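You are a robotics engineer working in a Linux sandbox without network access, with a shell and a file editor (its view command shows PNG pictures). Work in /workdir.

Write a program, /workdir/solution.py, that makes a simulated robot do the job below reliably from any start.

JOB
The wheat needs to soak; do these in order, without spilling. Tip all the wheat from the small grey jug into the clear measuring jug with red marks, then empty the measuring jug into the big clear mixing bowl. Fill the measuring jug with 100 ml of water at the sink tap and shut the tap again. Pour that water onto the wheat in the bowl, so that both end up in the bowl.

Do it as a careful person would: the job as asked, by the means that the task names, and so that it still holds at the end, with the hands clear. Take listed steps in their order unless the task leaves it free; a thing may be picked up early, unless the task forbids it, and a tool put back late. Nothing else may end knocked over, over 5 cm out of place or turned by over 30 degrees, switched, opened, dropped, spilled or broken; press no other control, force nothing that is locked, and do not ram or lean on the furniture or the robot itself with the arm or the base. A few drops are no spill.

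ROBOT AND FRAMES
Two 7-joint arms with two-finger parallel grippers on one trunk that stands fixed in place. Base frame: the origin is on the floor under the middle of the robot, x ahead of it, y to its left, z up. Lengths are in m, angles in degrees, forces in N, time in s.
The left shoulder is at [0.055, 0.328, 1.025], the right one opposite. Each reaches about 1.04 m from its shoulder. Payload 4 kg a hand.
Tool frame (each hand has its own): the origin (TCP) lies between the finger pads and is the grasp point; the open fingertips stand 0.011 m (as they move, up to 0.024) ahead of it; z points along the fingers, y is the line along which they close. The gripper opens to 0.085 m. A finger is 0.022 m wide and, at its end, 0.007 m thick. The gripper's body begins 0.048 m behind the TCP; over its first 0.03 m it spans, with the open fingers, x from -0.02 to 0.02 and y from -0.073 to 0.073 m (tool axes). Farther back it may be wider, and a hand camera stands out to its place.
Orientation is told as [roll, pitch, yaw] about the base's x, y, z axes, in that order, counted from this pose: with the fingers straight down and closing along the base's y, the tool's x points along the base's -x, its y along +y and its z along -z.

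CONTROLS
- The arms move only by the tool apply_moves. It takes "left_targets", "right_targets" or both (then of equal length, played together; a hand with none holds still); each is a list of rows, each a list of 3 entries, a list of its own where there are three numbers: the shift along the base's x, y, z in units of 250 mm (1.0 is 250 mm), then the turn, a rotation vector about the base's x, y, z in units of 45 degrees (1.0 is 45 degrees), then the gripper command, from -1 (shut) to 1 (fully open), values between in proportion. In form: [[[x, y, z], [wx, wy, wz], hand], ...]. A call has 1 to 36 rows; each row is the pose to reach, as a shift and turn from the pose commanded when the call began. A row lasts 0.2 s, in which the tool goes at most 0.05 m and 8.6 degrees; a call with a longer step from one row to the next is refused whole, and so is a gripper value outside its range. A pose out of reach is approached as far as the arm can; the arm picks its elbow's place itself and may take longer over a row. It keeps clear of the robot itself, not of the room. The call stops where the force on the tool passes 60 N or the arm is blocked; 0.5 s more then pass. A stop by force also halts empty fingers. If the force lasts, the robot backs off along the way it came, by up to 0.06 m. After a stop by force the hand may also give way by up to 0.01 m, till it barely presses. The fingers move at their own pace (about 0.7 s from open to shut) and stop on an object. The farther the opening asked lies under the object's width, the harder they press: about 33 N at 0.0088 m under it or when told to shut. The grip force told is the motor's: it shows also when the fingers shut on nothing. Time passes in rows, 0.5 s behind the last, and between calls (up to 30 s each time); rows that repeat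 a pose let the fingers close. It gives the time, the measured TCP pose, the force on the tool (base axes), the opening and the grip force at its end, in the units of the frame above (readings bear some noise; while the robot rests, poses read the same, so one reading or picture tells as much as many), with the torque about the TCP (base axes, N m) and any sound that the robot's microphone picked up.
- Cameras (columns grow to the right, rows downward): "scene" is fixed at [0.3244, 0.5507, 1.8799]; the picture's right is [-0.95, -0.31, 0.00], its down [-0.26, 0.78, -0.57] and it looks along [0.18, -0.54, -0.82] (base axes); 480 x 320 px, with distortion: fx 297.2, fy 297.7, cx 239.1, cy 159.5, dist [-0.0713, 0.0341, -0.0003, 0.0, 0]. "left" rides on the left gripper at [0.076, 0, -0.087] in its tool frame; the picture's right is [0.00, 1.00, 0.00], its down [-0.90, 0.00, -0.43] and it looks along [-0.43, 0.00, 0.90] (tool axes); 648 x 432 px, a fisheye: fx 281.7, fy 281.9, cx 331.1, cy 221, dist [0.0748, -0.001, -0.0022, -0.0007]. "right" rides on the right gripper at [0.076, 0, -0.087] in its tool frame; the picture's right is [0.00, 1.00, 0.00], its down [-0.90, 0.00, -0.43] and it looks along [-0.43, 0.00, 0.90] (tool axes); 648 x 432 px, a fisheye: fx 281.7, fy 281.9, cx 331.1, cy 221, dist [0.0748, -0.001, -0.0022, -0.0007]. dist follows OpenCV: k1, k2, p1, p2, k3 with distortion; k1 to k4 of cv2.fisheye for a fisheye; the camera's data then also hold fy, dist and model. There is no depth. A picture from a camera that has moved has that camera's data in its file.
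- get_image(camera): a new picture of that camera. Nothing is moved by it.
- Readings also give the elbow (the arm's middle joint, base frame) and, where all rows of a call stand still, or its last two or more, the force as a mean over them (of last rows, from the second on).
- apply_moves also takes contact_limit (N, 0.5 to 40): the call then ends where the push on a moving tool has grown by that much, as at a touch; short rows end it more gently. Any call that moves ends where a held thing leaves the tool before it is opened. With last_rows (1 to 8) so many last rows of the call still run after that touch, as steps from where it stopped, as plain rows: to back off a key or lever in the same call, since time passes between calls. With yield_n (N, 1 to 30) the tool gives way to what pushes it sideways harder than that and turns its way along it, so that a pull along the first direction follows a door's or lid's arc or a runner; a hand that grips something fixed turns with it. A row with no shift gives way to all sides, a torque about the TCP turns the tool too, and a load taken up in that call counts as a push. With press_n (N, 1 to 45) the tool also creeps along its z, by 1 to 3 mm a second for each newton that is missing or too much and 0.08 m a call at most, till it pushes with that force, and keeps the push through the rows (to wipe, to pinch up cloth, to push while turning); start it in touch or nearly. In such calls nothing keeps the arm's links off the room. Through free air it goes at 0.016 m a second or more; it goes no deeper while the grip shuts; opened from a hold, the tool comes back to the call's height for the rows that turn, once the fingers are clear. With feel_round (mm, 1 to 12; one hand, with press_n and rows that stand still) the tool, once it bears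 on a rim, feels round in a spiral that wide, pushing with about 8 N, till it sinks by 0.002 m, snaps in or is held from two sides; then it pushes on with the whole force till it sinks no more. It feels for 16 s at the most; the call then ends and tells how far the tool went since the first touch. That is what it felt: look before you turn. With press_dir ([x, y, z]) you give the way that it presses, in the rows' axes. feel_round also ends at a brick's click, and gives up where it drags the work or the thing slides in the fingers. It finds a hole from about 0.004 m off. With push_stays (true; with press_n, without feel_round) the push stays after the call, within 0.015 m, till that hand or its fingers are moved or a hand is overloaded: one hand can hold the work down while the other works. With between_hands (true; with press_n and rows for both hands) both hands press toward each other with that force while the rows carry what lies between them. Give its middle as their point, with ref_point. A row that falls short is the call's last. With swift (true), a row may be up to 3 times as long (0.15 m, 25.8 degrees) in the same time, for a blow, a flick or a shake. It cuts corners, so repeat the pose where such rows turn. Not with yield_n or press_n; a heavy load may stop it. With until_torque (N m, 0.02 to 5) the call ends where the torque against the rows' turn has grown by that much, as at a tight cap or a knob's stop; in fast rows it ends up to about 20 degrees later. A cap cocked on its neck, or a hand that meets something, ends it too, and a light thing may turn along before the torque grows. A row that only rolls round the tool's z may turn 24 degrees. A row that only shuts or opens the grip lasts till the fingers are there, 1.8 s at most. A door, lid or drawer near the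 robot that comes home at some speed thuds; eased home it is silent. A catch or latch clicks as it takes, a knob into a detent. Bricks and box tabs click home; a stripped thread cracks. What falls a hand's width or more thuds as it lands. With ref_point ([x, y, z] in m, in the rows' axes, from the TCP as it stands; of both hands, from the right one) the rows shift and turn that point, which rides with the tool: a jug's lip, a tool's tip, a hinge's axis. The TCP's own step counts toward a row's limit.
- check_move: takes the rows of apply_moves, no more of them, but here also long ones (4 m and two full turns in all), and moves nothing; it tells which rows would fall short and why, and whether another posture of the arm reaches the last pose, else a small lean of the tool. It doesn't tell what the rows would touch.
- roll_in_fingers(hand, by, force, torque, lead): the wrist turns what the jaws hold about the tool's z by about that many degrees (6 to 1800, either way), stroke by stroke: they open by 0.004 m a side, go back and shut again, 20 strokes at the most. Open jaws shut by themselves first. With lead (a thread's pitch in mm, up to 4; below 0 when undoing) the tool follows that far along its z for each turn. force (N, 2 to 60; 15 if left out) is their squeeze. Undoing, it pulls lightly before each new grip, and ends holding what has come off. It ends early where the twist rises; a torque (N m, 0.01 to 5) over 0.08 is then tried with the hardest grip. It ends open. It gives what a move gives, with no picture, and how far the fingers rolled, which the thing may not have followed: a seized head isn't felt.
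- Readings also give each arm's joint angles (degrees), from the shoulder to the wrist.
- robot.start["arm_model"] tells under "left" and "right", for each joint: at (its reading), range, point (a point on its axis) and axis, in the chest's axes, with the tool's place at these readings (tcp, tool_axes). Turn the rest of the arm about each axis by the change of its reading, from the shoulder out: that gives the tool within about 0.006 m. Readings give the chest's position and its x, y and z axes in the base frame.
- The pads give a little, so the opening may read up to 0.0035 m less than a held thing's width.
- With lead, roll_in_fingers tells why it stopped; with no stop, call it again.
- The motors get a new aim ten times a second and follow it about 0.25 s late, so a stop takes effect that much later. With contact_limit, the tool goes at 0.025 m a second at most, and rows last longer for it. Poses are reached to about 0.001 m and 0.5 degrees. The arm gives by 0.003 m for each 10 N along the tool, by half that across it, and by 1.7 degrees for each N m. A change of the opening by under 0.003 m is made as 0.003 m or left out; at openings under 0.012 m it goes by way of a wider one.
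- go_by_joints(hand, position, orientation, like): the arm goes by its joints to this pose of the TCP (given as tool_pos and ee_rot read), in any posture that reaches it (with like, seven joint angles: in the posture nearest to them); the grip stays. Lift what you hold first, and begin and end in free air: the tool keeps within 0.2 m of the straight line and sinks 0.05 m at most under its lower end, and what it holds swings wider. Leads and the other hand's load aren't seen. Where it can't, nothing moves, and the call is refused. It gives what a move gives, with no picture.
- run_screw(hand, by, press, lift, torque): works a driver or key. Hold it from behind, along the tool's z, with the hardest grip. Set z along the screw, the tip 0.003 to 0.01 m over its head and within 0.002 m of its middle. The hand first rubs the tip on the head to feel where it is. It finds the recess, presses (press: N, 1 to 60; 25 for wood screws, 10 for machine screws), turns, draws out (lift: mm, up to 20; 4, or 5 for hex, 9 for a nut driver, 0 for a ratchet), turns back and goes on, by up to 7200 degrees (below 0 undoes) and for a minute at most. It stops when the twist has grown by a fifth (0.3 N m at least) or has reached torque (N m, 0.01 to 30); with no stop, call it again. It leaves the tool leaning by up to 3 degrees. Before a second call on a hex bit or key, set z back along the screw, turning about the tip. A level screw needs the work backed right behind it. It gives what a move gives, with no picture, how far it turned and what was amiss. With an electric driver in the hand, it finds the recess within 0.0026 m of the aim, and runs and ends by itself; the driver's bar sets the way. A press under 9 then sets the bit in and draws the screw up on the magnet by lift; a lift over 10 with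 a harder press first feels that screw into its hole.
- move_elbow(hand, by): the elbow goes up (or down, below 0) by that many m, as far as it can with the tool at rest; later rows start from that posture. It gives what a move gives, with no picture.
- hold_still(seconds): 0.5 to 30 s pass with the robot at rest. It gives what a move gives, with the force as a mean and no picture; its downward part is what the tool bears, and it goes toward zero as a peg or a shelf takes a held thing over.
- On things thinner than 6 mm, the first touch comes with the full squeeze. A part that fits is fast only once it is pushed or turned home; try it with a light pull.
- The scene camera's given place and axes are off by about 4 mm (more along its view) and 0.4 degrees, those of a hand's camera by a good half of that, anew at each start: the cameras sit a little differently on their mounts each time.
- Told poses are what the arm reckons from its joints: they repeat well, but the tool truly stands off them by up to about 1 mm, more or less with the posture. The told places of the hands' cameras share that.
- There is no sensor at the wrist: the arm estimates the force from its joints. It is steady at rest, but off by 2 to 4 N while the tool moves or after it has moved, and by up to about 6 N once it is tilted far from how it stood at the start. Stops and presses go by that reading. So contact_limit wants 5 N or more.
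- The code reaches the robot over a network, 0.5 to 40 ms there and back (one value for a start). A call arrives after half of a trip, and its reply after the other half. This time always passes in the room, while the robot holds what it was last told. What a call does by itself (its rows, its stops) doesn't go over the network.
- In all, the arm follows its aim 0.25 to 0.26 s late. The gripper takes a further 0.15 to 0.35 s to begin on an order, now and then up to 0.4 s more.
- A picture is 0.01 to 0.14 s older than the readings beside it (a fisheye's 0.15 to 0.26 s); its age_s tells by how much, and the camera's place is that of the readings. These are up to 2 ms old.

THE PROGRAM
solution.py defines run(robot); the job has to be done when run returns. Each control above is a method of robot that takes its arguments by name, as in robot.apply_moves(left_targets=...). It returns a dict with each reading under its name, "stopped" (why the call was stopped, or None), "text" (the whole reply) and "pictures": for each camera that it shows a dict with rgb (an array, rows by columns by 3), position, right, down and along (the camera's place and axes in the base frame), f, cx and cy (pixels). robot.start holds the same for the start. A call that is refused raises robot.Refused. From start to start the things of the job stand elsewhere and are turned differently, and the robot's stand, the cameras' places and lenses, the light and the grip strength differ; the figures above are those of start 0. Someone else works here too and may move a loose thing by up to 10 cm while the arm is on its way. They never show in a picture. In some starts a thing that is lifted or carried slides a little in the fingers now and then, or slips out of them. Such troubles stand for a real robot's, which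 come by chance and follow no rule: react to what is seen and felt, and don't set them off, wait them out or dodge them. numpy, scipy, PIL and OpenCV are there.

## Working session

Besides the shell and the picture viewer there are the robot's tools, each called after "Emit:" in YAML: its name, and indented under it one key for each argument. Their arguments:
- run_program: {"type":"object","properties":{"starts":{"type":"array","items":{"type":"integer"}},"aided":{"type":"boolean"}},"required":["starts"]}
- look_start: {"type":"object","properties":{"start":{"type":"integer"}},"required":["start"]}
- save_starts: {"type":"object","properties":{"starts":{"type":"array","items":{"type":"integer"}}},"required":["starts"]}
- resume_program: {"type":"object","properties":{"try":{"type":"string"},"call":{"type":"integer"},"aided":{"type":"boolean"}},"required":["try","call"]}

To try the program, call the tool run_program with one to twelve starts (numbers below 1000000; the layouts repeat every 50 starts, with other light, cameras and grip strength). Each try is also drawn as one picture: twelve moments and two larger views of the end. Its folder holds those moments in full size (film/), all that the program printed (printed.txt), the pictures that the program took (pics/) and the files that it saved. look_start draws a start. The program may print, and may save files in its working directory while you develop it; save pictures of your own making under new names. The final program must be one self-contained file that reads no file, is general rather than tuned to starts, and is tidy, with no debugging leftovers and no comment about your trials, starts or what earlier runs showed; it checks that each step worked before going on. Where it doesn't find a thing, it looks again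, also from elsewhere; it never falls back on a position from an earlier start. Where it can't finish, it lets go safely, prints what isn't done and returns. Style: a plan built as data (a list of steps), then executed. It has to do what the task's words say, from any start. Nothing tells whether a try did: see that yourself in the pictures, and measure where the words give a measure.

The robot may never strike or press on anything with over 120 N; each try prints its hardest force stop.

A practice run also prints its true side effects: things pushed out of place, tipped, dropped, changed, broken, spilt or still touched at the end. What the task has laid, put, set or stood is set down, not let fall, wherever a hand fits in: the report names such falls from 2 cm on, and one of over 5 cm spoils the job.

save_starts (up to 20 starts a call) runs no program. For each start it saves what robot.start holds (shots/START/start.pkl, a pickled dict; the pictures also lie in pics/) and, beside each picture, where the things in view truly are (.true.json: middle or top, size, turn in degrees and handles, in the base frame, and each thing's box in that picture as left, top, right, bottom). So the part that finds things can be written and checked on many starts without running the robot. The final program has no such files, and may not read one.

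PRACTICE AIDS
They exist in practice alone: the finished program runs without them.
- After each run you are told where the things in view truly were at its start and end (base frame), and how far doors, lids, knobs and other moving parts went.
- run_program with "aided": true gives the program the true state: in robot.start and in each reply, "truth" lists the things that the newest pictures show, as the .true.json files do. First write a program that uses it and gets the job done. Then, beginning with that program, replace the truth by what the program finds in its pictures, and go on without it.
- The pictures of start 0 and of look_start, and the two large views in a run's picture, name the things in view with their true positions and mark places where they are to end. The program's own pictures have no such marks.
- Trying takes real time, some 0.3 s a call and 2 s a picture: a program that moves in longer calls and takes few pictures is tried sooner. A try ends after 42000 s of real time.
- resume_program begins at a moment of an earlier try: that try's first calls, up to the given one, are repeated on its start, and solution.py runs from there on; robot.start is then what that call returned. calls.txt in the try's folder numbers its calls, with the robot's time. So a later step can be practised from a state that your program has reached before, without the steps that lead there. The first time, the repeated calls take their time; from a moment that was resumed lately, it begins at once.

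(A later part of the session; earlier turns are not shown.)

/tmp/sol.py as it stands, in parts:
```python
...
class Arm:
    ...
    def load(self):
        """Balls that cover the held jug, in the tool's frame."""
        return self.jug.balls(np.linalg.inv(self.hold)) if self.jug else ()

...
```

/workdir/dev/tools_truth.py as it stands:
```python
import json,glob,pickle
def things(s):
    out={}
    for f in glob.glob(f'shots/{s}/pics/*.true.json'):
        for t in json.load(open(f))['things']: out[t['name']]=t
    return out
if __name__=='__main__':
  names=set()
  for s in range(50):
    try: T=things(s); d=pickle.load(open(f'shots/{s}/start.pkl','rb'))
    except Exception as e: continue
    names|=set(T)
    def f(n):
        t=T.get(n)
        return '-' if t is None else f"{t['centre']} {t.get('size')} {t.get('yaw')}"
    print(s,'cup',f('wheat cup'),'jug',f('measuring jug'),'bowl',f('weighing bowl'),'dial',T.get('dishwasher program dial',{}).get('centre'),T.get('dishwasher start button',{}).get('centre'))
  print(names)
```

```bash
cd /workdir/dev; cat p4_things.py p5_vision.py; cat harness.py
```

```text
# ---------------------------------------------------------------- the jugs
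# A jug's frame lies under its middle, with x toward the handle.

HOOK_DIP, HOOK_OPENING = 18, 0.028


@dataclass(frozen=True, eq=False)
class Jug:
    name: str
    wall: tuple       # radius and height, from the foot to the rim
    lip: float        # how far the spout reaches from the axis
    handle: tuple     # its middle line: x and z
    section: tuple    # half the handle's thickness and width
    opaque: bool
    hand: str         # the hand that pours with it
    bar: tuple        # where that hand takes the handle: x and z
    from_above: tuple # grips for standing it elsewhere
    opening: float    # of the fingers before such a grip
    widths: tuple     # least and most that the fingers read in such a grip
    headings: tuple   # of that hand while it pours
    station: tuple    # where it stands ready, in the kitchen's frame: x, y and yaw

    @property
    def radius(self):
        return max(r for r, _ in self.wall)

    @property
    def height(self):
        return self.wall[-1][1]

    @property
    def hook(self):
        """The grip for pouring: one finger inside the handle, the other outside."""
        return backed(pose((self.bar[0], 0, self.bar[1]), pointing(90 if self.hand == 'right' else -90, HOOK_DIP)), 0.004)

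    def balls(self, T):
        """Balls that cover the jug at a pose."""
        r, h = self.radius, self.height
        own = [(*(0.55 * r * bearing(a) + z * Z), 0.52 * r) for a in range(0, 360, 60) for z in np.linspace(0.52 * r, h - 0.4 * r, 4)]
        own += [(x, 0, z, 0.012) for x, z in self.handle] + [(0.01 - self.lip, 0, h - 0.005, 0.011)]
        return np.column_stack([place(T, np.array(own)[:, :3]), np.array(own)[:, 3]])


GREY = Jug(
    name='grey jug', wall=((0.029, 0.0), (0.0345, 0.010), (0.036, 0.025), (0.0345, 0.042), (0.032, 0.06), (0.0345, 0.076)), lip=0.046,
    handle=((0.036, 0.063), (0.058, 0.063), (0.068, 0.056), (0.071, 0.041), (0.068, 0.026), (0.058, 0.018), (0.039, 0.018)),
    section=(0.005, 0.006), opaque=True, hand='right', bar=(0.069, 0.041),
    from_above=tuple(pose((0, 0, 0.045), pointing(heading, 90)) for heading in (0, 180)),
    opening=0.085, widths=(0.058, 0.078), headings=(85, 80, 90), station=(0.0, -0.34, -45))
MEASURING = Jug(
    name='measuring jug', wall=((0.050, 0.0), (0.060, 0.145)), lip=0.068,
    handle=((0.062, 0.125), (0.085, 0.126), (0.096, 0.119), (0.0995, 0.10), (0.0995, 0.07), (0.0995, 0.037)),
    section=(0.005, 0.010), opaque=False, hand='left', bar=(0.100, 0.095),
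    from_above=tuple(pose(rotation=spin(Z, side)) @ pose((0.058, 0, 0.13), spin(Y, 4) @ pointing(90, dip, roll))
                     for side in (70, -70, 120, -120) for dip, roll in ((90, 0), (90, 180), (72, 0), (108, 180))),
    opening=0.04, widths=(0.0015, 0.012), headings=(-10, -5, -15), station=(0.015, -0.16, 40))
BOWL_RADIUS, BOWL_RIM, BOWL_PLACE = 0.115, 1.061, (0.29, -0.11)


def pouring(jug, mouth, radius, heading, tilts):
    """Poses of a jug that tips over its spout into a round mouth, with its wall and foot clear of that rim.

    The jug swings a little as it tips, so that the hand keeps its heading.
    """
    side, inset, poses = (1 if jug.hand == 'right' else -1), 0.2 * radius, []
    for tilt in tilts:
        a = np.radians(tilt)
        toward = heading + side * (90 + HOOK_DIP * np.sin(a))
        over_rim = min(jug.height * np.cos(a), (radius - inset) / max(np.tan(a), 1e-3)) if tilt < 90 else 0.0
        height = 0.1 * radius + 0.004 + over_rim + 0.015 * np.clip((120 - tilt) / 40, 0, 1)
        R = spin(np.cross(Z, bearing(toward)), tilt) @ spin(Z, toward + 180)
        poses.append(pose(mouth + height * Z - inset * bearing(toward) - R @ (-jug.lip, 0, jug.height), R))
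    return poses


# ---------------------------------------------------------------- seeing

class View:
    """A picture with its camera."""

    def __init__(self, picture, tool=None, opening=None):
        self.rgb, self.eye = picture['rgb'], np.array(picture['position'])


# ======================= dev harness =======================
import pickle,traceback,sys,time
USE_TRUTH=globals().get('USE_TRUTH',True)
class Spy:
    def __init__(s,r): s.r=r; s.start=r.start; s.Refused=r.Refused; s.log=[]; s.last=dict(r.start); s.n=0; s.truth=r.start.get('truth'); s.known={t['name']:t for t in (s.truth or [])}
    def __getattr__(s,name):
        f=getattr(s.r,name)
        def call(**kw):
            out=f(**kw); s.n+=1
            if name=='get_image':
                s.truth=out.get('truth'); s.known.update({t['name']:t for t in (s.truth or [])})
            else:
                keep={k:v for k,v in out.items() if k not in('pictures','truth','text')}
                s.log.append((s.n,name,kw,None,keep)); s.last.update(keep)
                extra=[l for l in out['text'].split('\n') if not l.startswith(('t:','left_','right_','chest','left joints','right joints'))]
                if extra: print(f'  [{s.n} t={out["t"]}]',' | '.join(extra)[:300])
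            return out
        return call
SPY=None; VIEWS=[]; FITS=[]
_View=View
class View(_View):
    def __init__(s,picture,tool=None,opening=None):
        super().__init__(picture,tool,opening); s.index=len(VIEWS)
        who=[f.f_code.co_name for f,_ in traceback.walk_stack(None)][:4]
        ok,j=cv2.imencode('.png',picture['rgb'])
        VIEWS.append(dict(pic={k:v for k,v in picture.items() if k!='rgb'},png=j,tool=tool,opening=opening,truth=SPY.truth,who=who,n=SPY.n,t=SPY.last['t']))
NAMES={'grey jug':('wheat cup',0.0155),'measuring jug':('measuring jug',0.0185)}
def true_pose(jug):
    n,o=NAMES[jug.name]; t=SPY.known.get(n)
    if t is None: return None
    c=np.array(t['centre'])-o*bearing(t['yaw']); return standing(c[0],c[1],t['yaw'])
def brief(T): return None if T is None else np.round([T[0,3],T[1,3],yaw_of(T)],4).tolist()
if USE_TRUTH:
    def find_corner(views):
        FITS.append(('corner',[v.index for v in views])); return np.array(SPY.known['weighing bowl']['centre'][:2])-BOWL_PLACE
    def find_bowl(views,near):
        FITS.append(('bowl',[v.index for v in views],near)); return np.array(SPY.known['weighing bowl']['centre'][:2])
    def find_jug(jug,views,corner):
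        FITS.append(('find',[v.index for v in views],jug.name,corner)); return true_pose(jug)
    def confirm_jug(jug,views,near):
        FITS.append(('confirm',[v.index for v in views],jug.name,near)); T=true_pose(jug); d,a=gap(T,near)
        print('   confirm',jug.name,round(d,4),round(a,1)); return T if d<0.02 and a<20 else None
def _traced(cls,name):
    f=getattr(cls,name)
    def g(self,*a,**k):
        try: return f(self,*a,**k)
        finally:
            arm=self if cls is Arm else a[0]
            print(f'   {name} {arm.side} n={SPY.n} t={SPY.last["t"]} q={arm.read("joint angles").round().astype(int).tolist()} w={arm.read("gripper_width")} F={arm.read("ft_force").tolist()}')
    setattr(cls,name,g)
for c,n in ((Arm,'begin'),(Cook,'grip'),(Cook,'set_down'),(Cook,'lift')): _traced(c,n)
_pour=Cook.pour
def pour(self,jug,*a):
    arm=self.arms[jug.hand]; self.look(arm); _pour(self,jug,*a); self.look(arm); print('   poured w',arm.read('gripper_width'),arm.read('joint angles'))
    if jug is MEASURING:
        r=self.arms['right']; self.look(r)
        r.begin([[pose(self.kitchen((0.10,-0.19,1.06)),pointing(h,55))]*2 for h in (20,35)],self.obstacles(r)); self.look(r); VIEWS[-1]['tag']='scale'; self.withdraw(r)
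Cook.pour=pour
_run=run
def run(robot):
    global SPY
    np.set_printoptions(precision=3,suppress=True,linewidth=200)
    SPY=Spy(robot)
    try: _run(SPY)
    except Exception: print(traceback.format_exc())
    finally:
        pickle.dump((None,SPY.log),open('log.pkl','wb')); pickle.dump((VIEWS,FITS),open('views.pkl','wb')); print('\n'*3000)
```

```bash
cd /workdir/dev; cat p6_job.py
```

```text
# ---------------------------------------------------------------- the job

WATER_ML = 100.0
HOVER = 0.19  # height over the counter at which the fingers clear both jugs
FORK = 0.018  # opening of the fingers round the tap's lever
LOOKOUTS = {  # kitchen frame: where the hands look down on the counter from
    'left': [(-0.06, 0.24, 1.27)],
    'right': [(-0.06, -0.28, 1.27), (-0.02, -0.12, 1.25), (-0.02, -0.40, 1.25), (-0.10, -0.20, 1.22)]}


class Cook:
    """What is known of the kitchen, and the things that can be done in it."""

    def __init__(self, robot):
        self.robot, self.readings = robot, dict(robot.start)
        self.arms = {side: Arm(robot, side, self.readings) for side in ('left', 'right')}
        self.corner = self.bowl = None
        self.stands = {}  # poses of the jugs that stand on the counter

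    def kitchen(self, point):
        return np.add(point, [*self.corner, 0])

    def station(self, jug):
        return standing(*(self.corner + jug.station[:2]), jug.station[2])

    def obstacles(self, arm, without=None):
        other = self.arms['left' if arm.side == 'right' else 'right']
        centres, radii = other.chain.balls(other.joints[None], other.load)
        balls = [np.column_stack([centres[0], radii])]
        balls += [jug.balls(at) for jug, at in self.stands.items() if jug is not without]
        bowl = self.corner + BOWL_PLACE if self.bowl is None else self.bowl
        return Obstacles(self.corner, [(*bowl, BOWL_RADIUS, COUNTER, BOWL_RIM)], np.vstack(balls))

    # ------------------------------------------------------------ looking

    def look(self, arm):
        return View(self.robot.get_image(camera=arm.side)['pictures'][arm.side], arm.at, arm.read('gripper_width'))

    def withdraw(self, arm, lookout=0):
        """Bring a free hand to a place high over the counter's front."""
        spot = self.kitchen(LOOKOUTS[arm.side][lookout])
        arm.begin([[pose(spot, pointing(heading, 50))] * 2 for heading in (0, -10, 10)], self.obstacles(arm))

    def survey(self):
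        pictures = self.robot.start['pictures']
        self.corner = find_corner([View(pictures[side], arm.at, OPEN) for side, arm in self.arms.items()])
        for arm in self.arms.values():
            arm.follow(shifted(arm.aim, (1.21 - arm.aim[2, 3]) * Z))
        for arm in self.arms.values():
            self.withdraw(arm)
        views = [self.look(arm) for arm in self.arms.values()]
        self.corner = find_corner(views)
        self.bowl = find_bowl(views, self.corner + BOWL_PLACE)
        for jug in (MEASURING, GREY):
            self.locate(jug, views)

    def locate(self, jug, views=None):
        """Search the counter for a jug, from one lookout after the other."""
        right, views = self.arms['right'], list(views or [])
        self.stands.pop(jug, None)
        for lookout in range(len(LOOKOUTS['right'])):
            if lookout or not views:
                self.withdraw(right, lookout)
                views.append(self.look(right))
            found = find_jug(jug, views, self.corner)
            if found is not None:
                self.stands[jug] = found
                return
        raise Trouble(f'the {jug.name} is not to be seen standing on the counter')

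    # ------------------------------------------------------------ taking and putting down

    def close_in(self, arm, jug, stages):
        """Go by poses in a jug's frame to the last of them, looking on the way; False if it stands elsewhere."""
        views = []
        for stage in stages[:-1]:
            arm.follow(self.stands[jug] @ stage, step=0.02)
            views.append(self.look(arm))
            found = confirm_jug(jug, views, self.stands[jug])
            if found is None:
                arm.follow(self.stands[jug] @ stages[0])
                self.locate(jug)
                return False
            self.stands[jug] = found
        arm.follow(self.stands[jug] @ stages[-2], self.stands[jug] @ stages[-1], step=0.012)
        return True

    def grip(self, arm, jug, hold, widths):
        arm.set_opening(0.0)
        if not widths[0] < arm.read('gripper_width') < widths[1]:
            raise Trouble(f'the {arm.side} hand did not get hold of the {jug.name}')
        arm.jug, arm.hold = jug, hold
        del self.stands[jug]

    def set_down(self, arm, at, opening):
        """Lower the held jug till the counter bears it, and open the fingers."""
        down = at @ arm.hold
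        arm.follow(shifted(down, 0.015 * Z), step=0.02)
        arm.play([shifted(down, height * Z) for height in np.linspace(0.013, -0.003, 9)], contact_limit=8)
        self.stands[arm.jug], arm.jug = at, None
        arm.set_opening(opening)

    def slides(self, jug):
        """Clear ways just over the counter from where a jug stands to its station."""
        start, goal = self.stands[jug], self.station(jug)
        obstacles, share = self.obstacles(self.arms['right'], jug), np.linspace(0, 1, 13)
        by = wrap(yaw_of(goal) - yaw_of(start))
        ways = []
        for turn in [by] + [by - 360 * np.sign(by)] * int(abs(by) > 110):
            options = []
            for bulge in (0, 0.05, -0.05, 0.1, -0.1):
                for moved, turned_by in ((share, share), (np.minimum(2 * share, 1), np.maximum(2 * share - 1, 0)),
                                         (np.maximum(2 * share - 1, 0), np.minimum(2 * share, 1))):
                    spots = start[:2, 3] + np.outer(moved, goal[:2, 3] - start[:2, 3]) + np.outer(np.sin(np.pi * moved), (bulge, 0))
                    way = [shifted(standing(*spot, yaw_of(start) + turn * t), 0.015 * Z) for spot, t in zip(spots, turned_by)]
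                    balls = np.array([jug.balls(T) for T in way])
                    free = (obstacles.distance(balls[..., :3]) - balls[..., 3]).min(1)
                    if free.min() > min(0.01, free[0] - 0.001) and spots[:, 0].min() > self.corner[0] - 0.09:
                        options.append(way)
            ways += options[:1]
        return ways

    def shift(self, jug, ways):
        """Take a jug from above with the right hand and stand it at its station."""
        arm, start = self.arms['right'], self.stands[jug]
        plans = [(hold, way, [backed(hold, (hold[2, 3] - z) / hold[2, 2]) for z in (HOVER, jug.height + 0.03)] + [hold])
                 for hold in jug.from_above for way in ways]
        paths = [[start @ stage for stage in stages] + [T @ hold for T in way] + [way[-1] @ stages[0]]
                 for hold, way, stages in plans]
        arm.set_opening(jug.opening)
        hold, way, stages = plans[arm.begin(paths, self.obstacles(arm), self.obstacles(arm, jug))]
        if not self.close_in(arm, jug, stages):
            return
        self.grip(arm, jug, hold, jug.widths)
        arm.follow(shifted(arm.aim, 0.015 * Z), step=0.01)
        arm.follow(*[T @ hold for T in way[1:]], step=0.02)
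        self.set_down(arm, self.station(jug), jug.opening)
        arm.follow(*[self.station(jug) @ stage for stage in stages[1::-1]], step=0.02)
        found = confirm_jug(jug, [self.look(arm)], self.stands[jug])
        if found is None:
            self.locate(jug)
        else:
            self.stands[jug] = found

    def astray(self, jug):
        distance, turn = gap(self.stands[jug], self.station(jug))
        return distance > 0.02 or turn > 14

    def arrange(self):
        """Stand the free jugs at their stations, where their handles can be taken."""
        for _ in range(8):
            astray = [jug for jug in self.stands if self.astray(jug)]
            if not astray:
                return
            free = [(jug, ways) for jug in astray for ways in [self.slides(jug)] if ways]
            if not free:
                raise Trouble(f'there is no room to turn the {astray[0].name}')
            self.shift(*free[0])
        raise Trouble('the jugs do not stay where they are put')

    def take(self, jug):
        """Take a jug by its handle, with the hand that pours with it."""
        arm = self.arms[jug.hand]
        for _ in range(3):
            if arm.jug is jug:
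                return
            self.arrange()
            if jug.hand == 'left':
                self.withdraw(self.arms['right'])
            stages = [shifted(backed(jug.hook, 0.08), 0.06 * Z), backed(jug.hook, 0.055), jug.hook]
            path = [self.stands[jug] @ stage for stage in stages + [shifted(jug.hook, 0.19 * Z)]] + self.pours(jug, 140)[0]
            arm.set_opening(HOOK_OPENING)
            arm.begin([path], self.obstacles(arm), self.obstacles(arm, jug))
            if self.close_in(arm, jug, stages):
                self.grip(arm, jug, jug.hook, (0.006, 0.021))
        if arm.jug is not jug:
            raise Trouble(f'the {jug.name} does not stay where it is seen')

    def lift(self, arm, foot):
        """Raise the held jug till its foot is at a height."""
        rise = foot - (arm.aim @ np.linalg.inv(arm.hold))[2, 3]
        if rise > 0.002:
            arm.follow(shifted(arm.aim, rise * Z), step=0.02)

    def put_back(self, jug):
        arm, at = self.arms[jug.hand], self.station(jug)
        hook = at @ arm.hold
        away = [backed(hook, 0.055), shifted(backed(hook, 0.08), 0.06 * Z)]
        arm.begin([[shifted(hook, 0.17 * Z), hook] + away], self.obstacles(arm))
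        self.set_down(arm, at, HOOK_OPENING)
        arm.follow(*away, step=0.015)
        found = confirm_jug(jug, [self.look(arm)], at)
        if found is None:
            self.locate(jug)
        else:
            self.stands[jug] = found

    # ------------------------------------------------------------ pouring

    def mouth(self, jug):
        """Middle and radius of the rim that a jug is emptied into."""
        if jug is MEASURING:
            return np.append(self.bowl, BOWL_RIM), BOWL_RADIUS
        left = self.arms['left']
        return place(left.aim @ np.linalg.inv(left.hold), MEASURING.height * Z), MEASURING.radius

    def pours(self, jug, most):
        """The hand's paths for tipping a jug by so many degrees."""
        return [[T @ jug.hook for T in pouring(jug, *self.mouth(jug), heading, np.linspace(0, most, 16))] for heading in jug.headings]

    def pour(self, jug, most):
        """Tip a jug, let it run empty and right it again."""
        arm, paths = self.arms[jug.hand], self.pours(jug, most)
        self.lift(arm, self.mouth(jug)[0][2] + 0.03)
        path = paths[arm.begin(paths, self.obstacles(arm))]
        steep = round(60 / most * len(path))
        arm.follow(*path[:steep])
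        arm.follow(*path[steep:], angle=2.5)
        arm.play([path[-1]] * 6)
        arm.follow(*path[-2::-1])

    def tip_wheat(self):
        self.pour(GREY, 150)

    def check_grey(self):
        arm = self.arms['right']
        looks = [pose(place(self.stands[GREY], HOVER * Z) - 0.04 * bearing(heading), pointing(heading, 65)) for heading in (0, 30, -30)]
        arm.begin([[look] * 2 for look in looks], self.obstacles(arm))
        self.look(arm)
        self.withdraw(arm)

    def pour_into_bowl(self, most):
        self.bowl = find_bowl([self.look(self.arms['right'])], self.bowl)
        self.pour(MEASURING, most)

    # ------------------------------------------------------------ the tap

    def weigh(self):
        reply = self.robot.hold_still(seconds=0.5)
        self.arms['left'].take_reply(reply, self.arms['left'].aim)
        return reply['t'], np.array(reply['left_mean force'])

    def draw_water(self):
        left, right = self.arms['left'], self.arms['right']
        spots = [OUTLET * (1, 1, 0) + offset for offset in ((-0.13, 0.033, 1.0), (-0.13, 0.033, 0.85), (-0.005, 0.005, 0.85))]
        paths = [[pose(self.kitchen(spot), spin(Z, yaw)) @ left.hold for spot in spots] for yaw in (65, 72, 80)]
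        path = paths[left.begin(paths, self.obstacles(left))]
        left.follow(path[1], step=0.02)
        left.follow(path[2], step=0.015)
        forks = [backed(pose(self.kitchen(LEVER_END), pointing(heading, 0, 90)), 0.002) for heading in (15, 22)]
        right.set_opening(0.03)
        fork = forks[right.begin([[backed(T, 0.10), T] for T in forks], self.obstacles(right))]
        self.look(right)
        right.follow(fork, step=0.012)
        right.set_opening(FORK)
        try:
            self.run_tap(right, fork)
        finally:
            self.shut_tap(right, fork)
        right.follow(backed(fork, 0.10), step=0.015)
        self.withdraw(right)
        left.follow(path[1], step=0.015)
        left.follow(path[0], step=0.02)

    def run_tap(self, arm, fork):
        """Lift the lever for a thin stream and wait till the jug's weight tells of enough water."""
        gauge, rise = Gauge(), 0.0115
        gauge.add(*self.weigh())
        while gauge.flow < 3.5:
            if rise > 0.04 or gauge.volume > 0.5 * WATER_ML:
                raise Trouble('no water runs into the jug')
            arm.play([shifted(fork, rise * Z)] * 2)
            gauge.add(*self.weigh(), moved=True)
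            for _ in range(3):
                gauge.add(*self.weigh())
            rise += 0.0015 + max(0.0, arm.aim[2, 3] - arm.at[2, 3] - 0.002)
        while (WATER_ML - gauge.volume) / gauge.flow > 2.0:
            gauge.add(*self.weigh())
            if gauge.flow < 1.5:
                raise Trouble('the water has stopped running into the jug')
        wait = max(0, round(((WATER_ML - gauge.volume) / gauge.flow - 0.8) / 0.2))
        arm.play([arm.aim] * wait + [shifted(fork, -0.004 * Z), shifted(fork, -0.014 * Z)])
        print('gauge', gauge.volume, gauge.flow, wait, np.round(gauge.rates(), 1))

    def shut_tap(self, arm, fork):
        """Press the lever down till it goes no farther, and leave the fingers clear of it."""
        height = np.inf
        for depth in np.arange(0.014, 0.06, 0.005):
            arm.play([shifted(fork, -depth * Z)] * 2)
            before, height = height, arm.at[2, 3]
            if before - height < 0.001:
                break
        arm.play([shifted(fork, -0.01 * Z), shifted(fork, -0.002 * Z)])
        arm.set_opening(0.03)
        gauge = Gauge()
        for _ in range(5):
            gauge.add(*self.weigh())
        print('after', height, gauge.flow)
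        if gauge.flow > 2.0:
            raise Trouble('the tap still runs')

    def clear_hands(self):
        for arm in self.arms.values():
            self.withdraw(arm)


class Gauge:
    """Water that has run into the held jug, from the growth of its weight while the arms rest.

    The force reading jumps when an arm moves, so such intervals are filled in from their neighbours.
    """

    def __init__(self):
        self.times, self.forces, self.moved = [], [], []

    def add(self, time, force, moved=False):
        self.times.append(time)
        self.forces.append(force)
        self.moved.append(moved)

    def rates(self):
        """Millilitres a second in each interval."""
        spans, changes = np.diff(self.times), np.diff(self.forces, axis=0)
        rates = -changes[:, 2] / spans / 0.00981
        steady = ~np.array(self.moved[1:]) & (np.hypot(changes[:, 0], changes[:, 1]) < 0.12) & (rates > -6)
        phases = np.cumsum(self.moved[1:])
        means = [0.0] + [np.mean(rates[steady & (phases == n)]) if any(steady & (phases == n)) else 0.0 for n in range(1, phases[-1] + 1)]
        filled = [(means[n - 1] + means[n]) / 2 if moved else means[n] for n, moved in zip(phases, self.moved[1:])]
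        return np.where(steady, rates, filled)

    @property
    def volume(self):
        return self.rates() @ np.diff(self.times) if len(self.times) > 1 else 0.0

    @property
    def flow(self):
        if len(self.times) < 2:
            return 0.0
        since = max([n for n, moved in enumerate(self.moved) if moved], default=0)
        return self.rates()[since:][-6:].mean()


@dataclass
class Step:
    what: str
    action: object
    arguments: tuple = ()
    holding: tuple = ()


PLAN = [
    Step('find the sink, the bowl and the jugs', Cook.survey),
    Step('stand the jugs ready', Cook.arrange),
    Step('tip the wheat into the measuring jug', Cook.tip_wheat, holding=(MEASURING, GREY)),
    Step('put the grey jug down', Cook.put_back, (GREY,)),
    Step('see that the grey jug is empty', Cook.check_grey),
    Step('empty the measuring jug into the bowl', Cook.pour_into_bowl, (140,), (MEASURING,)),
    Step('draw the water and shut the tap', Cook.draw_water, holding=(MEASURING,)),
    Step('pour the water onto the wheat', Cook.pour_into_bowl, (125,), (MEASURING,)),
    Step('put the measuring jug down', Cook.put_back, (MEASURING,)),
    Step('take the hands away', Cook.clear_hands),
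]


def run(robot):
    cook = Cook(robot)
    for step in PLAN:
        for jug in step.holding:
            cook.take(jug)
        step.action(cook, *step.arguments)
        print('done:', step.what)
```

```bash
cd /workdir; ls runs; cat dev/data.py dev/cam.py dev/scale.py dev/fake.py dev/mont.py; grep . runs/014_start6/printed.txt | cut -c1-260 | tail -30; echo ------; grep . runs/014_start30/printed.txt | cut -c1-260 | tail -40
```

```text
004_start0
005_start3
006_start0
007_start0
007_start1
007_start2
007_start4
008_start4
009_start4
010_start4
011_start4
012_start11
012_start2
013_start11
013_start2
014_start0
014_start1
014_start19
014_start25
014_start30
014_start6
import sys,glob,pickle,numpy as np,cv2
sys.path.insert(0,'/workdir/dev')
from mont import mont
def views(run):
    d=glob.glob(f'/workdir/runs/{run}')[0]; V,F=pickle.load(open(d+'/views.pkl','rb'))
    for v in V: v['pic']['rgb']=cv2.imdecode(v['png'],1); v['run']=d.split('/')[-1]
    return V,F
if __name__=='__main__':
    V,F=views(sys.argv[1])
    if len(sys.argv)==2:
        print(' '.join(f"{i}:{[w for w in v['who'] if w not in('look','<listcomp>','g','__init__')][0]}" for i,v in enumerate(V)))
    else:
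        ims=[]
        for i in sys.argv[4:]:
            im=V[int(i)]['pic']['rgb'][:,:,::-1].copy(); cv2.putText(im,i,(4,22),0,0.8,(0,255,255),2); ims.append(im)
        mont(ims,int(sys.argv[2]),scale=float(sys.argv[3]))
import numpy as np, cv2, pickle
class View:
    def __init__(s,pic):
        s.rgb=pic['rgb']; s.eye=np.array(pic['position'],float); s.R=np.array([pic['right'],pic['down'],pic['along']],float)
        s.f=np.array([pic['f'],pic.get('fy',pic['f'])]); s.c=np.array([pic['cx'],pic['cy']]); s.k=np.array(pic['dist'],float); s.fish=pic['model']=='fisheye'
    def project(s,P):
        q=(np.asarray(P,float)-s.eye)@s.R.T; r=np.hypot(q[...,0],q[...,1])+1e-12; k=s.k
        if s.fish:
            t=np.arctan2(r,q[...,2]); t2=t*t; g=t*(1+t2*(k[0]+t2*(k[1]+t2*(k[2]+t2*k[3]))))/r
        else:
            z=np.maximum(q[...,2],1e-3); r2=(r/z)**2; g=(1+r2*(k[0]+r2*k[1]))/z
        return q[...,:2]*g[...,None]*s.f+s.c
    def rays(s,uv):
        d=(np.asarray(uv,float)-s.c)/s.f; rd=np.linalg.norm(d,axis=-1)+1e-12; t=rd.copy(); k=s.k
        for i in range(12):
            t2=t*t; t=rd/((1+t2*(k[0]+t2*(k[1]+t2*(k[2]+t2*k[3])))) if s.fish else (1+t2*(k[0]+t2*k[1])))
        if not s.fish: t=np.arctan(t)
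        return np.concatenate([d*(np.sin(t)/rd)[...,None],np.cos(t)[...,None]],-1)@s.R
    def sample(s,P,img=None,interp=cv2.INTER_LINEAR):
        uv=s.project(P).astype(np.float32); return cv2.remap(s.rgb if img is None else img,uv[...,0],uv[...,1],interp)
def load(f):
    d=pickle.load(open(f,'rb')); return View(list(d['pictures'].values())[0])
def plane(v,o,u,w,ur,wr,res=0.0004,grid=0.01,gain=1.0):
    a=np.arange(ur[0],ur[1],res); b=np.arange(wr[1],wr[0],-res)
    P=np.asarray(o)+a[None,:,None]*np.asarray(u,float)+b[:,None,None]*np.asarray(w,float)
    im=np.clip(v.sample(P,interp=cv2.INTER_CUBIC)[:,:,::-1]*gain,0,255).astype(np.uint8).copy()
    for x in np.arange(np.ceil(ur[0]/grid),ur[1]/grid):
        for y in np.arange(np.ceil(wr[0]/grid),wr[1]/grid):
            c=(int((x*grid-ur[0])/res),int((wr[1]-y*grid)/res)); big=x%5==0 and y%5==0
            if grid>0.5: continue
            cv2.circle(im,c,2 if big else 1,(0,0,255) if big else (0,255,0),-1)
            if big: cv2.putText(im,f'{x*grid:.2f},{y*grid:.2f}',(c[0]+3,c[1]-3),0,0.35,(0,255,255),1)
    return im
import sys; sys.path.insert(0,'/workdir/dev')
from data import *; from cam import View,plane
ims=[]
for run in sorted(glob.glob(f'/workdir/runs/{sys.argv[1]}')):
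    try: V,F=views(run.split('/')[-1])
    except Exception: continue
    S=[v for v in V if 'scale' in v.get('tag','')] or V[-1:]
    b=[t for v in V for t in (v['truth'] or []) if t['name']=='weighing bowl']
    c=np.array(b[0]['centre'][:2]) if b else np.array([f for f in F if f[0]=='bowl'][0][2])
    for v in S:
        im=plane(View(v['pic']),[c[0]-0.09,c[1]-0.01,0.926],[0.14,-0.99,0],[0.99,0.14,0],(-0.045,0.035),(-0.03,0.01),res=0.0005,grid=0.7,gain=1.2)
        cv2.putText(im,run.split('_')[-1],(2,12),0,0.45,(0,255,255),1); ims.append(im)
mont(ims,8)
"""kinematics-only stand-in robot, for testing the planning offline"""
import sys,pickle,io,contextlib,glob,time
sys.path.insert(0,'/workdir/dev')
from tools_truth import things
src=''.join(open(f).read() for f in sorted(glob.glob('/workdir/dev/p[1-9]_*.py')))
G={'__name__':'__main__'}; exec(compile(src,'sol','exec'),G); globals().update({k:v for k,v in G.items() if not k.startswith('__')})
class Fake:
    Refused=RuntimeError
    def __init__(s,n,nudge=None):
        s.start=pickle.load(open(f'/workdir/shots/{n}/start.pkl','rb')); s.T=things(n); s.t=0
        s.C={k:Chain(s.start['arm_model'][k],np.array(s.start['chest position'])) for k in ('left','right')}
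        s.q={k:np.radians(s.start[k+'_joint angles']) for k in s.C}; s.aim={k:s.fk(k) for k in s.C}; s.w={k:0.085 for k in s.C}
        s.P={}
        for j,(nm,o) in {GREY:('wheat cup',0.0155),MEASURING:('measuring jug',0.0185)}.items():
            t=s.T[nm]; c=np.array(t['centre'])-o*bearing(t['yaw']); s.P[j]=standing(c[0],c[1],t['yaw'])
        s.bowl=np.array(s.T['weighing bowl']['centre'][:2]); s.held={}; s.water=0; s.flow=0; s.swung=0
    def fk(s,k): return s.C[k].forward(s.q[k][None])[0][0]
    def reply(s):
        o=dict(stopped=None,t=s.t,text='')
        for k in s.C:
            T=s.fk(k); o[k+'_tool_pos']=T[:3,3]; o[k+'_ee_rot']=Rotation.from_matrix(T[:3,:3]@FINGERS_DOWN).as_euler('xyz',True)
            o[k+'_joint angles']=np.degrees(s.q[k]); o[k+'_gripper_width']=s.w[k]; o[k+'_mean force']=o[k+'_ft_force']=[0,0,-s.water*0.00981]
            if k in s.held: s.P[s.held[k][0]]=T@s.held[k][1]
        return o
    def apply_moves(s,**kw):
        k='left' if 'left_targets' in kw else 'right'; A=s.aim[k]; prev=A; assert 1<=len(kw[k+'_targets'])<=36
        for p,w,g in kw[k+'_targets']:
            T=pose(A[:3,3]+np.array(p)*0.25,Rotation.from_rotvec(np.array(w)*np.pi/4).as_matrix()@A[:3,:3]); d,a=gap(prev,T); assert d<=0.05 and a<=8.6,(d,a); prev=T
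            s.q[k]=s.C[k].solve(s.q[k][None],T,6)[0][0]; s.t+=0.2; s.water+=0.2*s.flow
            if k=='right' and abs(s.w[k]-FORK)<1e-4:
                if T[2,3]>1.062: s.flow=7
                if T[2,3]<1.05: s.flow=0
        s.aim[k]=T; s.t+=0.5; s.water+=0.5*s.flow
        if g>-0.99: s.w[k]=(g+1)/2*0.085; s.held.pop(k,None)
        elif k not in s.held:
            j=min(s.P,key=lambda j:np.linalg.norm(s.P[j][:2,3]-T[:2,3])); s.held[k]=(j,np.linalg.inv(T)@s.P[j]); s.w[k]=0.071 if s.w[k]>0.08 else 0.01
        return s.reply()
    def go_by_joints(s,hand,position,orientation,like):
        s.swung+=np.abs(np.radians(like)-s.q[hand]).max(); s.q[hand]=np.radians(like); s.aim[hand]=s.fk(hand); s.t+=2.8; return s.reply()
    def hold_still(s,seconds): s.t+=seconds+0.5; s.water+=(seconds+0.5)*s.flow; return s.reply()
    def get_image(s,camera): return dict(pictures={camera:None})
def trial(n,verbose=False,prepare=None):
    f=Fake(n)
    if prepare: prepare(f)
    G['View']=lambda *a,**k:None
    G['find_corner']=lambda v:f.bowl-BOWL_PLACE; G['find_bowl']=lambda v,near:f.bowl; G['find_jug']=lambda j,v,c:f.P[j]; G['confirm_jug']=lambda j,v,near:standing(*f.P[j][:2,3],yaw_of(f.P[j]))
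    G.update(globals().get('EXTRA',{}))
    log=[]; old=Arm.begin
    def begin(self,*a,**k):
        r=old(self,*a,**k); log.append(f'{self.side[0]} {sys._getframe(1).f_code.co_name} {r} {np.degrees(self.joints).round().astype(int).tolist()}'); return r
    Arm.begin=begin; out=io.StringIO(); t0=time.time()
    try:
        with contextlib.redirect_stdout(out): G['run'](f)
        res='ok' if 'not done' not in out.getvalue().lower() and 'again' not in out.getvalue() else out.getvalue()
    except Exception as e: res=f'FAIL {e!r} after {out.getvalue().splitlines()[-1:]} {log[-1:]}'
    Arm.begin=old
    print(n,res,'t',round(f.t),'swing',round(f.swung,1),'water',round(f.water),'cpu',round(time.time()-t0),flush=True)
    if verbose: print('\n'.join(log))
if __name__=='__main__':
    a=sys.argv[1:]; v='-v' in a
    for n in a:
        if n!='-v': trial(int(n),v)
import sys,cv2,numpy as np
def mont(ims,cols,out='/tmp/a.png',scale=1.0):
    ims=[cv2.resize(i,None,fx=scale,fy=scale,interpolation=cv2.INTER_CUBIC if scale>1 else cv2.INTER_AREA) for i in ims]
    h=max(i.shape[0] for i in ims); w=max(i.shape[1] for i in ims)
    ims=[cv2.copyMakeBorder(i,0,h-i.shape[0],0,w-i.shape[1],cv2.BORDER_CONSTANT) for i in ims]
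    while len(ims)%cols: ims.append(np.zeros_like(ims[0]))
    cv2.imwrite(out,np.vstack([np.hstack(ims[i:i+cols]) for i in range(0,len(ims),cols)]))
if __name__=='__main__':
    a=sys.argv[1:]; cols=int(a[0]); sc=float(a[1]); rot=a[2]=='r'
    ims=[]
    for f in a[3:]:
        i=cv2.imread(f)
        if rot: i=np.ascontiguousarray(i[::-1,::-1])
        cv2.putText(i,f.split('/')[-1][:-4],(4,14),0,0.5,(0,255,255),1); ims.append(i)
    mont(ims,cols,scale=sc)
   begin right n=73 t=158.2 q=[-27, 26, 14, 102, 97, -79, -55] w=0.0156 F=[2.4, -1.0, -1.5]
  [75 t=163.6] stopped in row 9 (right hand): the force on the tool changed by as much as was asked; the commanded pose now lies on the row's line, as far along as the tool got
   set_down right n=76 t=165.5 q=[-30, 45, 11, 109, 88, -77, -28] w=0.0276 F=[0.8, -2.1, 0.4]
   confirm grey jug 0.0061 4.0
done: put the grey jug down
   begin right n=81 t=177.8 q=[-5, 4, -5, 99, 0, 52, 0] w=0.0276 F=[0.1, -1.9, 0.3]
   begin right n=83 t=179.4 q=[7, -7, 1, 85, -3, 62, 5] w=0.0276 F=[1.9, -1.3, -1.5]
done: see that the grey jug is empty
   lift left n=86 t=182.6 q=[-10, 34, -56, 90, 14, 0, 14] w=0.0097 F=[-0.9, -1.9, -2.8]
   begin left n=88 t=188.7 q=[40, 40, 35, 67, -5, 7, -17] w=0.0097 F=[-2.5, 1.2, -1.9]
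   poured w 0.0097 [ 39.2  39.8  34.2  66.8  -3.2   8.1 -18.8]
   begin right n=96 t=212.1 q=[10, 22, -3, 87, -6, 37, 12] w=0.0276 F=[0.7, -1.5, 0.0]
   begin right n=98 t=214.3 q=[6, -7, 1, 85, -3, 62, 5] w=0.0276 F=[1.8, -0.2, 0.3]
done: empty the measuring jug into the bowl
   begin left n=100 t=220.5 q=[-25, 24, 1, 109, 62, -40, -43] w=0.0097 F=[-1.6, 1.0, -1.3]
   begin right n=105 t=234.5 q=[39, 59, 0, 68, -27, -40, -68] w=0.0304 F=[2.2, -3.4, 1.0]
after 1.0501 0.18533963488091706
Traceback (most recent call last):
  File "solution.py", line 864, in run
    try: _run(SPY)
         ~~~~^^^^^
  File "solution.py", line 797, in run
    step.action(cook, *step.arguments)
    ~~~~~~~~~~~^^^^^^^^^^^^^^^^^^^^^^^
  File "solution.py", line 684, in draw_water
    self.run_tap(right, fork)
    ~~~~~~~~~~~~^^^^^^^^^^^^^
  File "solution.py", line 698, in run_tap
    raise Trouble('no water runs into the jug')
<run_path>.Trouble: no water runs into the jug
------
done: find the sink, the bowl and the jugs
   begin right n=13 t=37.2 q=[50, 40, 8, 44, 12, 106, -128] w=0.04 F=[0.7, 0.8, 2.4]
   confirm measuring jug 0.0 0.0
   confirm measuring jug 0.0 0.0
   grip right n=19 t=44.1 q=[49, 38, 8, 58, 11, 93, -130] w=0.0056 F=[1.0, 2.1, 1.4]
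   set_down right n=24 t=57.9 q=[-8, 37, -29, 64, 1, 73, 45] w=0.04 F=[1.5, 0.5, 0.9]
   confirm measuring jug 0.0014 1.0
   begin right n=29 t=68.5 q=[-8, 25, 1, 66, 0, 89, -39] w=0.0853 F=[1.8, 0.7, 1.8]
   confirm grey jug 0.0 0.0
   confirm grey jug 0.0 0.0
   grip right n=35 t=76.5 q=[-8, 29, 1, 86, -1, 65, -38] w=0.072 F=[2.1, 0.1, 2.0]
  [40 t=89.8] stopped in row 9 (right hand): the force on the tool changed by as much as was asked; the commanded pose now lies on the row's line, as far along as the tool got
   set_down right n=41 t=91.7 q=[-24, 39, -43, 81, 27, 71, 114] w=0.0853 F=[2.5, 0.4, 1.0]
   confirm grey jug 0.0003 1.0
done: stand the jugs ready
   begin right n=45 t=101.8 q=[8, -7, 2, 85, -3, 62, 5] w=0.0853 F=[1.6, -0.5, 2.3]
   begin left n=48 t=109.8 q=[-21, 39, -60, 111, 14, -19, 24] w=0.0284 F=[0.1, 0.5, 0.1]
   confirm measuring jug 0.0 0.0
   confirm measuring jug 0.0 0.0
   grip left n=54 t=117.3 q=[-6, 51, -49, 103, 13, -26, 28] w=0.0099 F=[-0.8, 0.0, 0.0]
   begin right n=58 t=129.0 q=[-48, 34, -1, 109, 102, -76, -39] w=0.0284 F=[1.6, -2.4, 3.9]
   confirm grey jug 0.0 0.0
   confirm grey jug 0.0 0.0
   grip right n=64 t=136.5 q=[-40, 45, -5, 110, 91, -67, -27] w=0.0 F=[0.6, -1.5, 3.7]
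Traceback (most recent call last):
  File "solution.py", line 864, in run
    try: _run(SPY)
         ~~~~^^^^^
  File "solution.py", line 796, in run
    cook.take(jug)
    ~~~~~~~~~^^^^^
  File "solution.py", line 602, in take
    self.grip(arm, jug, jug.hook, (0.006, 0.021))
    ~~~~~~~~~^^^^^^^^^^^^^^^^^^^^^^^^^^^^^^^^^^^^
  File "solution.py", line 846, in g
    try: return f(self,*a,**k)
                ~^^^^^^^^^^^^^
  File "solution.py", line 518, in grip
    raise Trouble(f'the {arm.side} hand did not get hold of the {jug.name}')
<run_path>.Trouble: the right hand did not get hold of the grey jug
```

```bash
cd /workdir; cat > /tmp/l.py <<'E'
import pickle,sys,numpy as np
_,L=pickle.load(open(f'/workdir/runs/{sys.argv[1]}/log.pkl','rb'))
a,b=int(sys.argv[2]),int(sys.argv[3])
for n,name,kw,_,r in L:
    if a<=n<=b:
        print(n,name[:5],r['t'],'R',r['right_tool_pos'],r['right_ft_force'],r['right_gripper_width'],'L',r.get('left_mean force',r['left_ft_force']), (r['stopped'] or '')[:30])
E
cp /tmp/l.py dev/log.py; python dev/log.py 014_start6 104 200; python dev/log.py 014_start30 58 70; python dev/data.py 014_start30; python dev/data.py 014_start6
```

```text
104 go_by 231.2 R [0.7702, -0.0229, 1.214] [1.0, -2.6, -0.6] 0.0304 L [-2.0, 0.2, -1.6] 
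105 go_by 234.5 R [0.8202, 0.1717, 1.0553] [2.2, -3.4, 1.0] 0.0304 L [-2.0, 0.1, -1.4] 
107 apply 237.5 R [0.9132, 0.2092, 1.0543] [0.1, -3.0, 0.1] 0.0304 L [-2.5, 0.3, -1.1] 
108 apply 239.5 R [0.9132, 0.2094, 1.0548] [-0.2, -3.1, 0.0] 0.0177 L [-2.48, 0.3, -1.12] 
109 hold_ 240.5 R [0.9132, 0.2094, 1.0547] [-0.3, -3.0, 0.1] 0.0177 L [-2.47, 0.3, -1.14] 
110 apply 241.4 R [0.9135, 0.2093, 1.0603] [0.7, -3.8, -4.0] 0.0181 L [-2.5, 0.4, -1.1] 
111 hold_ 242.5 R [0.9135, 0.2093, 1.0604] [0.9, -3.8, -3.8] 0.0181 L [-2.47, 0.3, -1.13] 
112 hold_ 243.5 R [0.9135, 0.2093, 1.0604] [0.9, -3.8, -3.9] 0.0181 L [-2.49, 0.3, -1.14] 
113 hold_ 244.6 R [0.9135, 0.2093, 1.0604] [1.2, -3.6, -3.4] 0.0177 L [-2.49, 0.3, -1.12] 
114 hold_ 245.6 R [0.913, 0.2095, 1.0605] [0.0, -4.1, -3.7] 0.0181 L [-2.49, 0.3, -1.13] 
115 apply 246.5 R [0.9132, 0.2096, 1.0606] [-0.1, -4.1, -3.8] 0.0181 L [-2.6, 0.3, -1.1] 
116 hold_ 247.6 R [0.9132, 0.2096, 1.0606] [-0.2, -3.8, -3.9] 0.0181 L [-2.48, 0.31, -1.14] 
117 hold_ 248.6 R [0.9132, 0.2096, 1.0606] [-0.3, -3.8, -3.7] 0.0181 L [-2.49, 0.3, -1.14] 
118 hold_ 249.6 R [0.9132, 0.2096, 1.0607] [-0.3, -3.7, -3.6] 0.0181 L [-2.48, 0.32, -1.12] 
119 hold_ 250.7 R [0.9132, 0.2096, 1.0607] [-0.2, -3.8, -3.7] 0.0181 L [-2.47, 0.31, -1.15] 
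120 apply 251.6 R [0.9135, 0.2098, 1.061] [0.1, -2.7, -3.6] 0.0181 L [-2.5, 0.3, -1.1] 
121 hold_ 252.6 R [0.9137, 0.2097, 1.061] [0.3, -2.3, -3.7] 0.0181 L [-2.49, 0.3, -1.15] 
122 hold_ 253.7 R [0.9137, 0.2097, 1.0611] [0.4, -2.4, -3.8] 0.0181 L [-2.47, 0.29, -1.15] 
123 hold_ 254.7 R [0.9137, 0.2097, 1.0611] [0.4, -2.5, -3.6] 0.0181 L [-2.47, 0.3, -1.15] 
124 hold_ 255.7 R [0.9138, 0.2097, 1.0611] [0.5, -2.6, -3.7] 0.0181 L [-2.45, 0.3, -1.16] 
125 apply 256.7 R [0.913, 0.2094, 1.0503] [1.3, -2.1, 3.3] 0.0181 L [-2.0, 0.2, -0.7] 
126 apply 257.6 R [0.913, 0.2094, 1.0501] [1.6, -1.5, 6.3] 0.0184 L [-2.1, 0.3, -0.7] 
127 apply 258.6 R [0.9133, 0.2089, 1.0527] [1.4, -2.5, -1.6] 0.0177 L [-2.2, 0.2, -0.7] 
128 apply 260.5 R [0.9133, 0.2089, 1.0527] [1.4, -2.1, -1.5] 0.0304 L [-2.07, 0.29, -0.67] 
129 hold_ 261.5 R [0.9133, 0.2089, 1.0528] [1.5, -2.2, -1.3] 0.0304 L [-2.05, 0.28, -0.66] 
130 hold_ 262.6 R [0.9133, 0.2089, 1.0528] [1.3, -2.3, -1.5] 0.0304 L [-2.06, 0.27, -0.68] 
131 hold_ 263.6 R [0.9133, 0.2089, 1.0528] [1.5, -2.2, -1.5] 0.0304 L [-2.05, 0.28, -0.67] 
132 hold_ 264.6 R [0.9133, 0.2089, 1.0527] [1.3, -2.2, -1.5] 0.0304 L [-2.04, 0.28, -0.66] 
133 hold_ 265.7 R [0.9133, 0.2089, 1.0528] [1.4, -2.1, -1.5] 0.0304 L [-2.04, 0.29, -0.67] 
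58 go_by 129.0 R [0.5604, -0.4355, 1.0302] [1.6, -2.4, 3.9] 0.0284 L [-0.2, 1.3, 0.8] 
59 apply 130.3 R [0.5607, -0.4353, 1.0302] [1.6, -2.4, 3.9] 0.0284 L [-0.3, 1.09, 0.82] 
61 apply 132.3 R [0.5777, -0.418, 0.9619] [-0.1, -1.9, 2.7] 0.0284 L [-0.3, 1.1, 1.1] 
63 apply 134.4 R [0.615, -0.3826, 0.9463] [1.0, -4.1, 5.9] 0.0284 L [-0.3, 1.4, 1.6] 
64 apply 136.5 R [0.6151, -0.3826, 0.9451] [0.6, -1.5, 3.7] 0.0 L [-0.15, 1.16, 1.07] 
0:run 1:run 2:run 3:run 4:shift 5:shift 6:arrange 7:shift 8:shift 9:arrange 10:take 11:take 12:take 13:take
0:run 1:run 2:run 3:run 4:shift 5:shift 6:arrange 7:shift 8:shift 9:arrange 10:take 11:take 12:take 13:take 14:tip_wheat 15:tip_wheat 16:run 17:run 18:run 19:pour_into_bowl 20:pour_into_bowl 21:pour_into_bowl 22:pour_into_bowl 23:run
```

```bash
cd /workdir; cat > /tmp/l2.py <<'E'
import pickle,sys,numpy as np
_,L=pickle.load(open(f'/workdir/runs/{sys.argv[1]}/log.pkl','rb'))
a,b=int(sys.argv[2]),int(sys.argv[3])
for n,name,kw,_,r in L:
    if a<=n<=b and name!='hold_still':
        rows=kw.get('right_targets')
        print(n,name[:5],r['t'],'row',None if not rows else np.round(np.array(rows[-1][0])*250,1),'R',r['right_tool_pos'],r['right_ee_rot'],r['right_ft_force'],r['right_torque'],r['right_joint angles'])
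E
python /tmp/l2.py 014_start6 105 128; for s in 0 1 19 25; do echo start $s; grep -B1 -A2 '^gauge' runs/014_start$s/printed.txt | cut -c1-300; done; sed -n 105,128p runs/014_start6/calls.txt | cut -c1-200
```

```text
105 go_by 234.5 row None R [0.8202, 0.1717, 1.0553] [-89.9, 0.1, 112.1] [2.2, -3.4, 1.0] [-0.15, 0.33, 1.02] [38.9, 58.6, -0.3, 68.4, -26.9, -40.2, -68.5]
107 apply 237.5 row [92.7 37.5  0. ] R [0.9132, 0.2092, 1.0543] [-89.9, 0.1, 112.1] [0.1, -3.0, 0.1] [-0.03, 0.32, 1.0] [37.7, 73.9, 4.5, 31.9, -45.4, -20.4, -50.9]
108 apply 239.5 row [0. 0. 0.] R [0.9132, 0.2094, 1.0548] [-89.9, 0.1, 112.1] [-0.2, -3.1, 0.0] [-0.02, 0.28, 0.99] [37.7, 73.9, 4.5, 31.9, -45.4, -20.4, -50.8]
110 apply 241.4 row [ 0.   0.  11.5] R [0.9135, 0.2093, 1.0603] [-89.6, 0.1, 112.1] [0.7, -3.8, -4.0] [0.06, 0.13, 1.0] [37.7, 73.4, 4.7, 31.6, -47.6, -19.4, -48.7]
115 apply 246.5 row [0.  0.  5.5] R [0.9132, 0.2096, 1.0606] [-89.3, 0.2, 112.0] [-0.1, -4.1, -3.8] [0.08, 0.16, 0.98] [37.8, 73.3, 4.8, 31.5, -48.9, -19.1, -47.5]
120 apply 251.6 row [ 0.   0.  10.8] R [0.9135, 0.2098, 1.061] [-88.7, 0.3, 112.1] [0.1, -2.7, -3.6] [0.07, 0.18, 0.99] [37.8, 73.1, 5.0, 31.3, -50.9, -18.3, -45.5]
125 apply 256.7 row [  0.    0.  -41.8] R [0.913, 0.2094, 1.0503] [-90.6, 0.0, 112.0] [1.3, -2.1, 3.3] [-0.27, 0.17, 1.03] [37.5, 74.5, 3.7, 32.1, -42.7, -21.7, -52.9]
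126 apply 257.6 row [ 0.  0. -5.] R [0.913, 0.2094, 1.0501] [-90.8, 0.0, 112.0] [1.6, -1.5, 6.3] [-0.31, 0.27, 0.99] [37.5, 74.6, 3.6, 32.0, -42.4, -21.9, -53.2]
127 apply 258.6 row [ 0.  0. 17.] R [0.9133, 0.2089, 1.0527] [-89.9, 0.0, 112.0] [1.4, -2.5, -1.6] [-0.25, -0.03, 0.97] [37.5, 74.0, 3.8, 32.1, -44.7, -20.7, -51.0]
128 apply 260.5 row [0. 0. 0.] R [0.9133, 0.2089, 1.0527] [-89.9, 0.0, 112.0] [1.4, -2.1, -1.5] [-0.26, -0.04, 0.92] [37.5, 74.0, 3.8, 32.0, -44.7, -20.7, -50.9]
start 0
   begin right n=112 t=246.3 q=[40, 52, -9, 87, -30, -55, -64] w=0.0308 F=[1.0, -2.5, -1.3]
gauge 88.43480678343066 8.371173508788226 3 [ 4.  13.3  1.   7.4  7.1  9.2  9.2  7.4  9.2  8.2  7.1]
after 1.0503 0.5096839959225172
   begin right n=141 t=286.1 q=[3, -20, -9, 94, 6, 67, -14] w=0.0296 F=[0.6, 0.3, -2.8]
start 1
   begin right n=129 t=277.6 q=[43, 45, -5, 102, -27, -62, -73] w=0.0312 F=[-0.6, -2.1, 1.0]
gauge 87.6911314984713 10.363574583758146 2 [ 4.8 12.2  3.1  9.7  9.7 12.2 10.2 10.2 10.2]
after 1.0485 -0.2548419979612586
   begin right n=156 t=315.0 q=[7, -27, 1, 97, 4, 71, -6] w=0.0304 F=[1.2, -0.8, 0.8]
start 19
   begin right n=104 t=235.3 q=[41, 52, -9, 87, -30, -55, -65] w=0.0311 F=[1.3, -0.5, -0.5]
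gauge 94.6719488462608 7.737929756278343 0 [ 3.9  9.2  2.8  9.2  7.8 10.2  4.6 10.2  3.1 10.2  7.1 11.2]
after 1.0493 -0.4865165415624203
   begin right n=134 t=277.1 q=[4, -20, -9, 93, 6, 67, -14] w=0.0301 F=[0.9, 0.8, -0.4]
start 25
   begin right n=105 t=233.8 q=[43, 46, -5, 102, -28, -62, -73] w=0.0284 F=[1.3, -0.5, 1.1]
gauge 90.89426373830054 7.3116485960522795 2 [3.5 9.2 5.1 5.1 5.1 7.1 8.2 7.  7.  6.5 7.1 9.2 7.1]
after 1.0501 0.023167454360107254
   begin right n=136 t=275.4 q=[7, -28, 1, 97, 4, 70, -6] w=0.0305 F=[-0.6, 0.1, 0.5]
105 234.5 s go_by_joints
106 234.6 s get_image
107 237.5 s apply_moves
108 239.5 s apply_moves
109 240.5 s hold_still
110 241.4 s apply_moves
111 242.5 s hold_still
112 243.5 s hold_still
113 244.6 s hold_still
114 245.6 s hold_still
115 246.5 s apply_moves
116 247.6 s hold_still
117 248.6 s hold_still
118 249.6 s hold_still
119 250.7 s hold_still
120 251.6 s apply_moves
121 252.6 s hold_still
122 253.7 s hold_still
123 254.7 s hold_still
124 255.7 s hold_still
125 256.7 s apply_moves
126 257.6 s apply_moves
127 258.6 s apply_moves
128 260.5 s apply_moves
```

```bash
cd /workdir; python dev/data.py 014_start30 2 1.0 12 13; ls runs/014_start30 runs/014_start30/film
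```

```text
runs/014_start30:
calls.txt
film
film.png
log.pkl
pics
printed.txt
solution.py
views.pkl

runs/014_start30/film:
00_0s.png
01_14s.png
02_26s.png
03_39s.png
04_52s.png
05_66s.png
06_72s.png
07_86s.png
08_98s.png
09_110s.png
10_124s.png
11_137s.png
```

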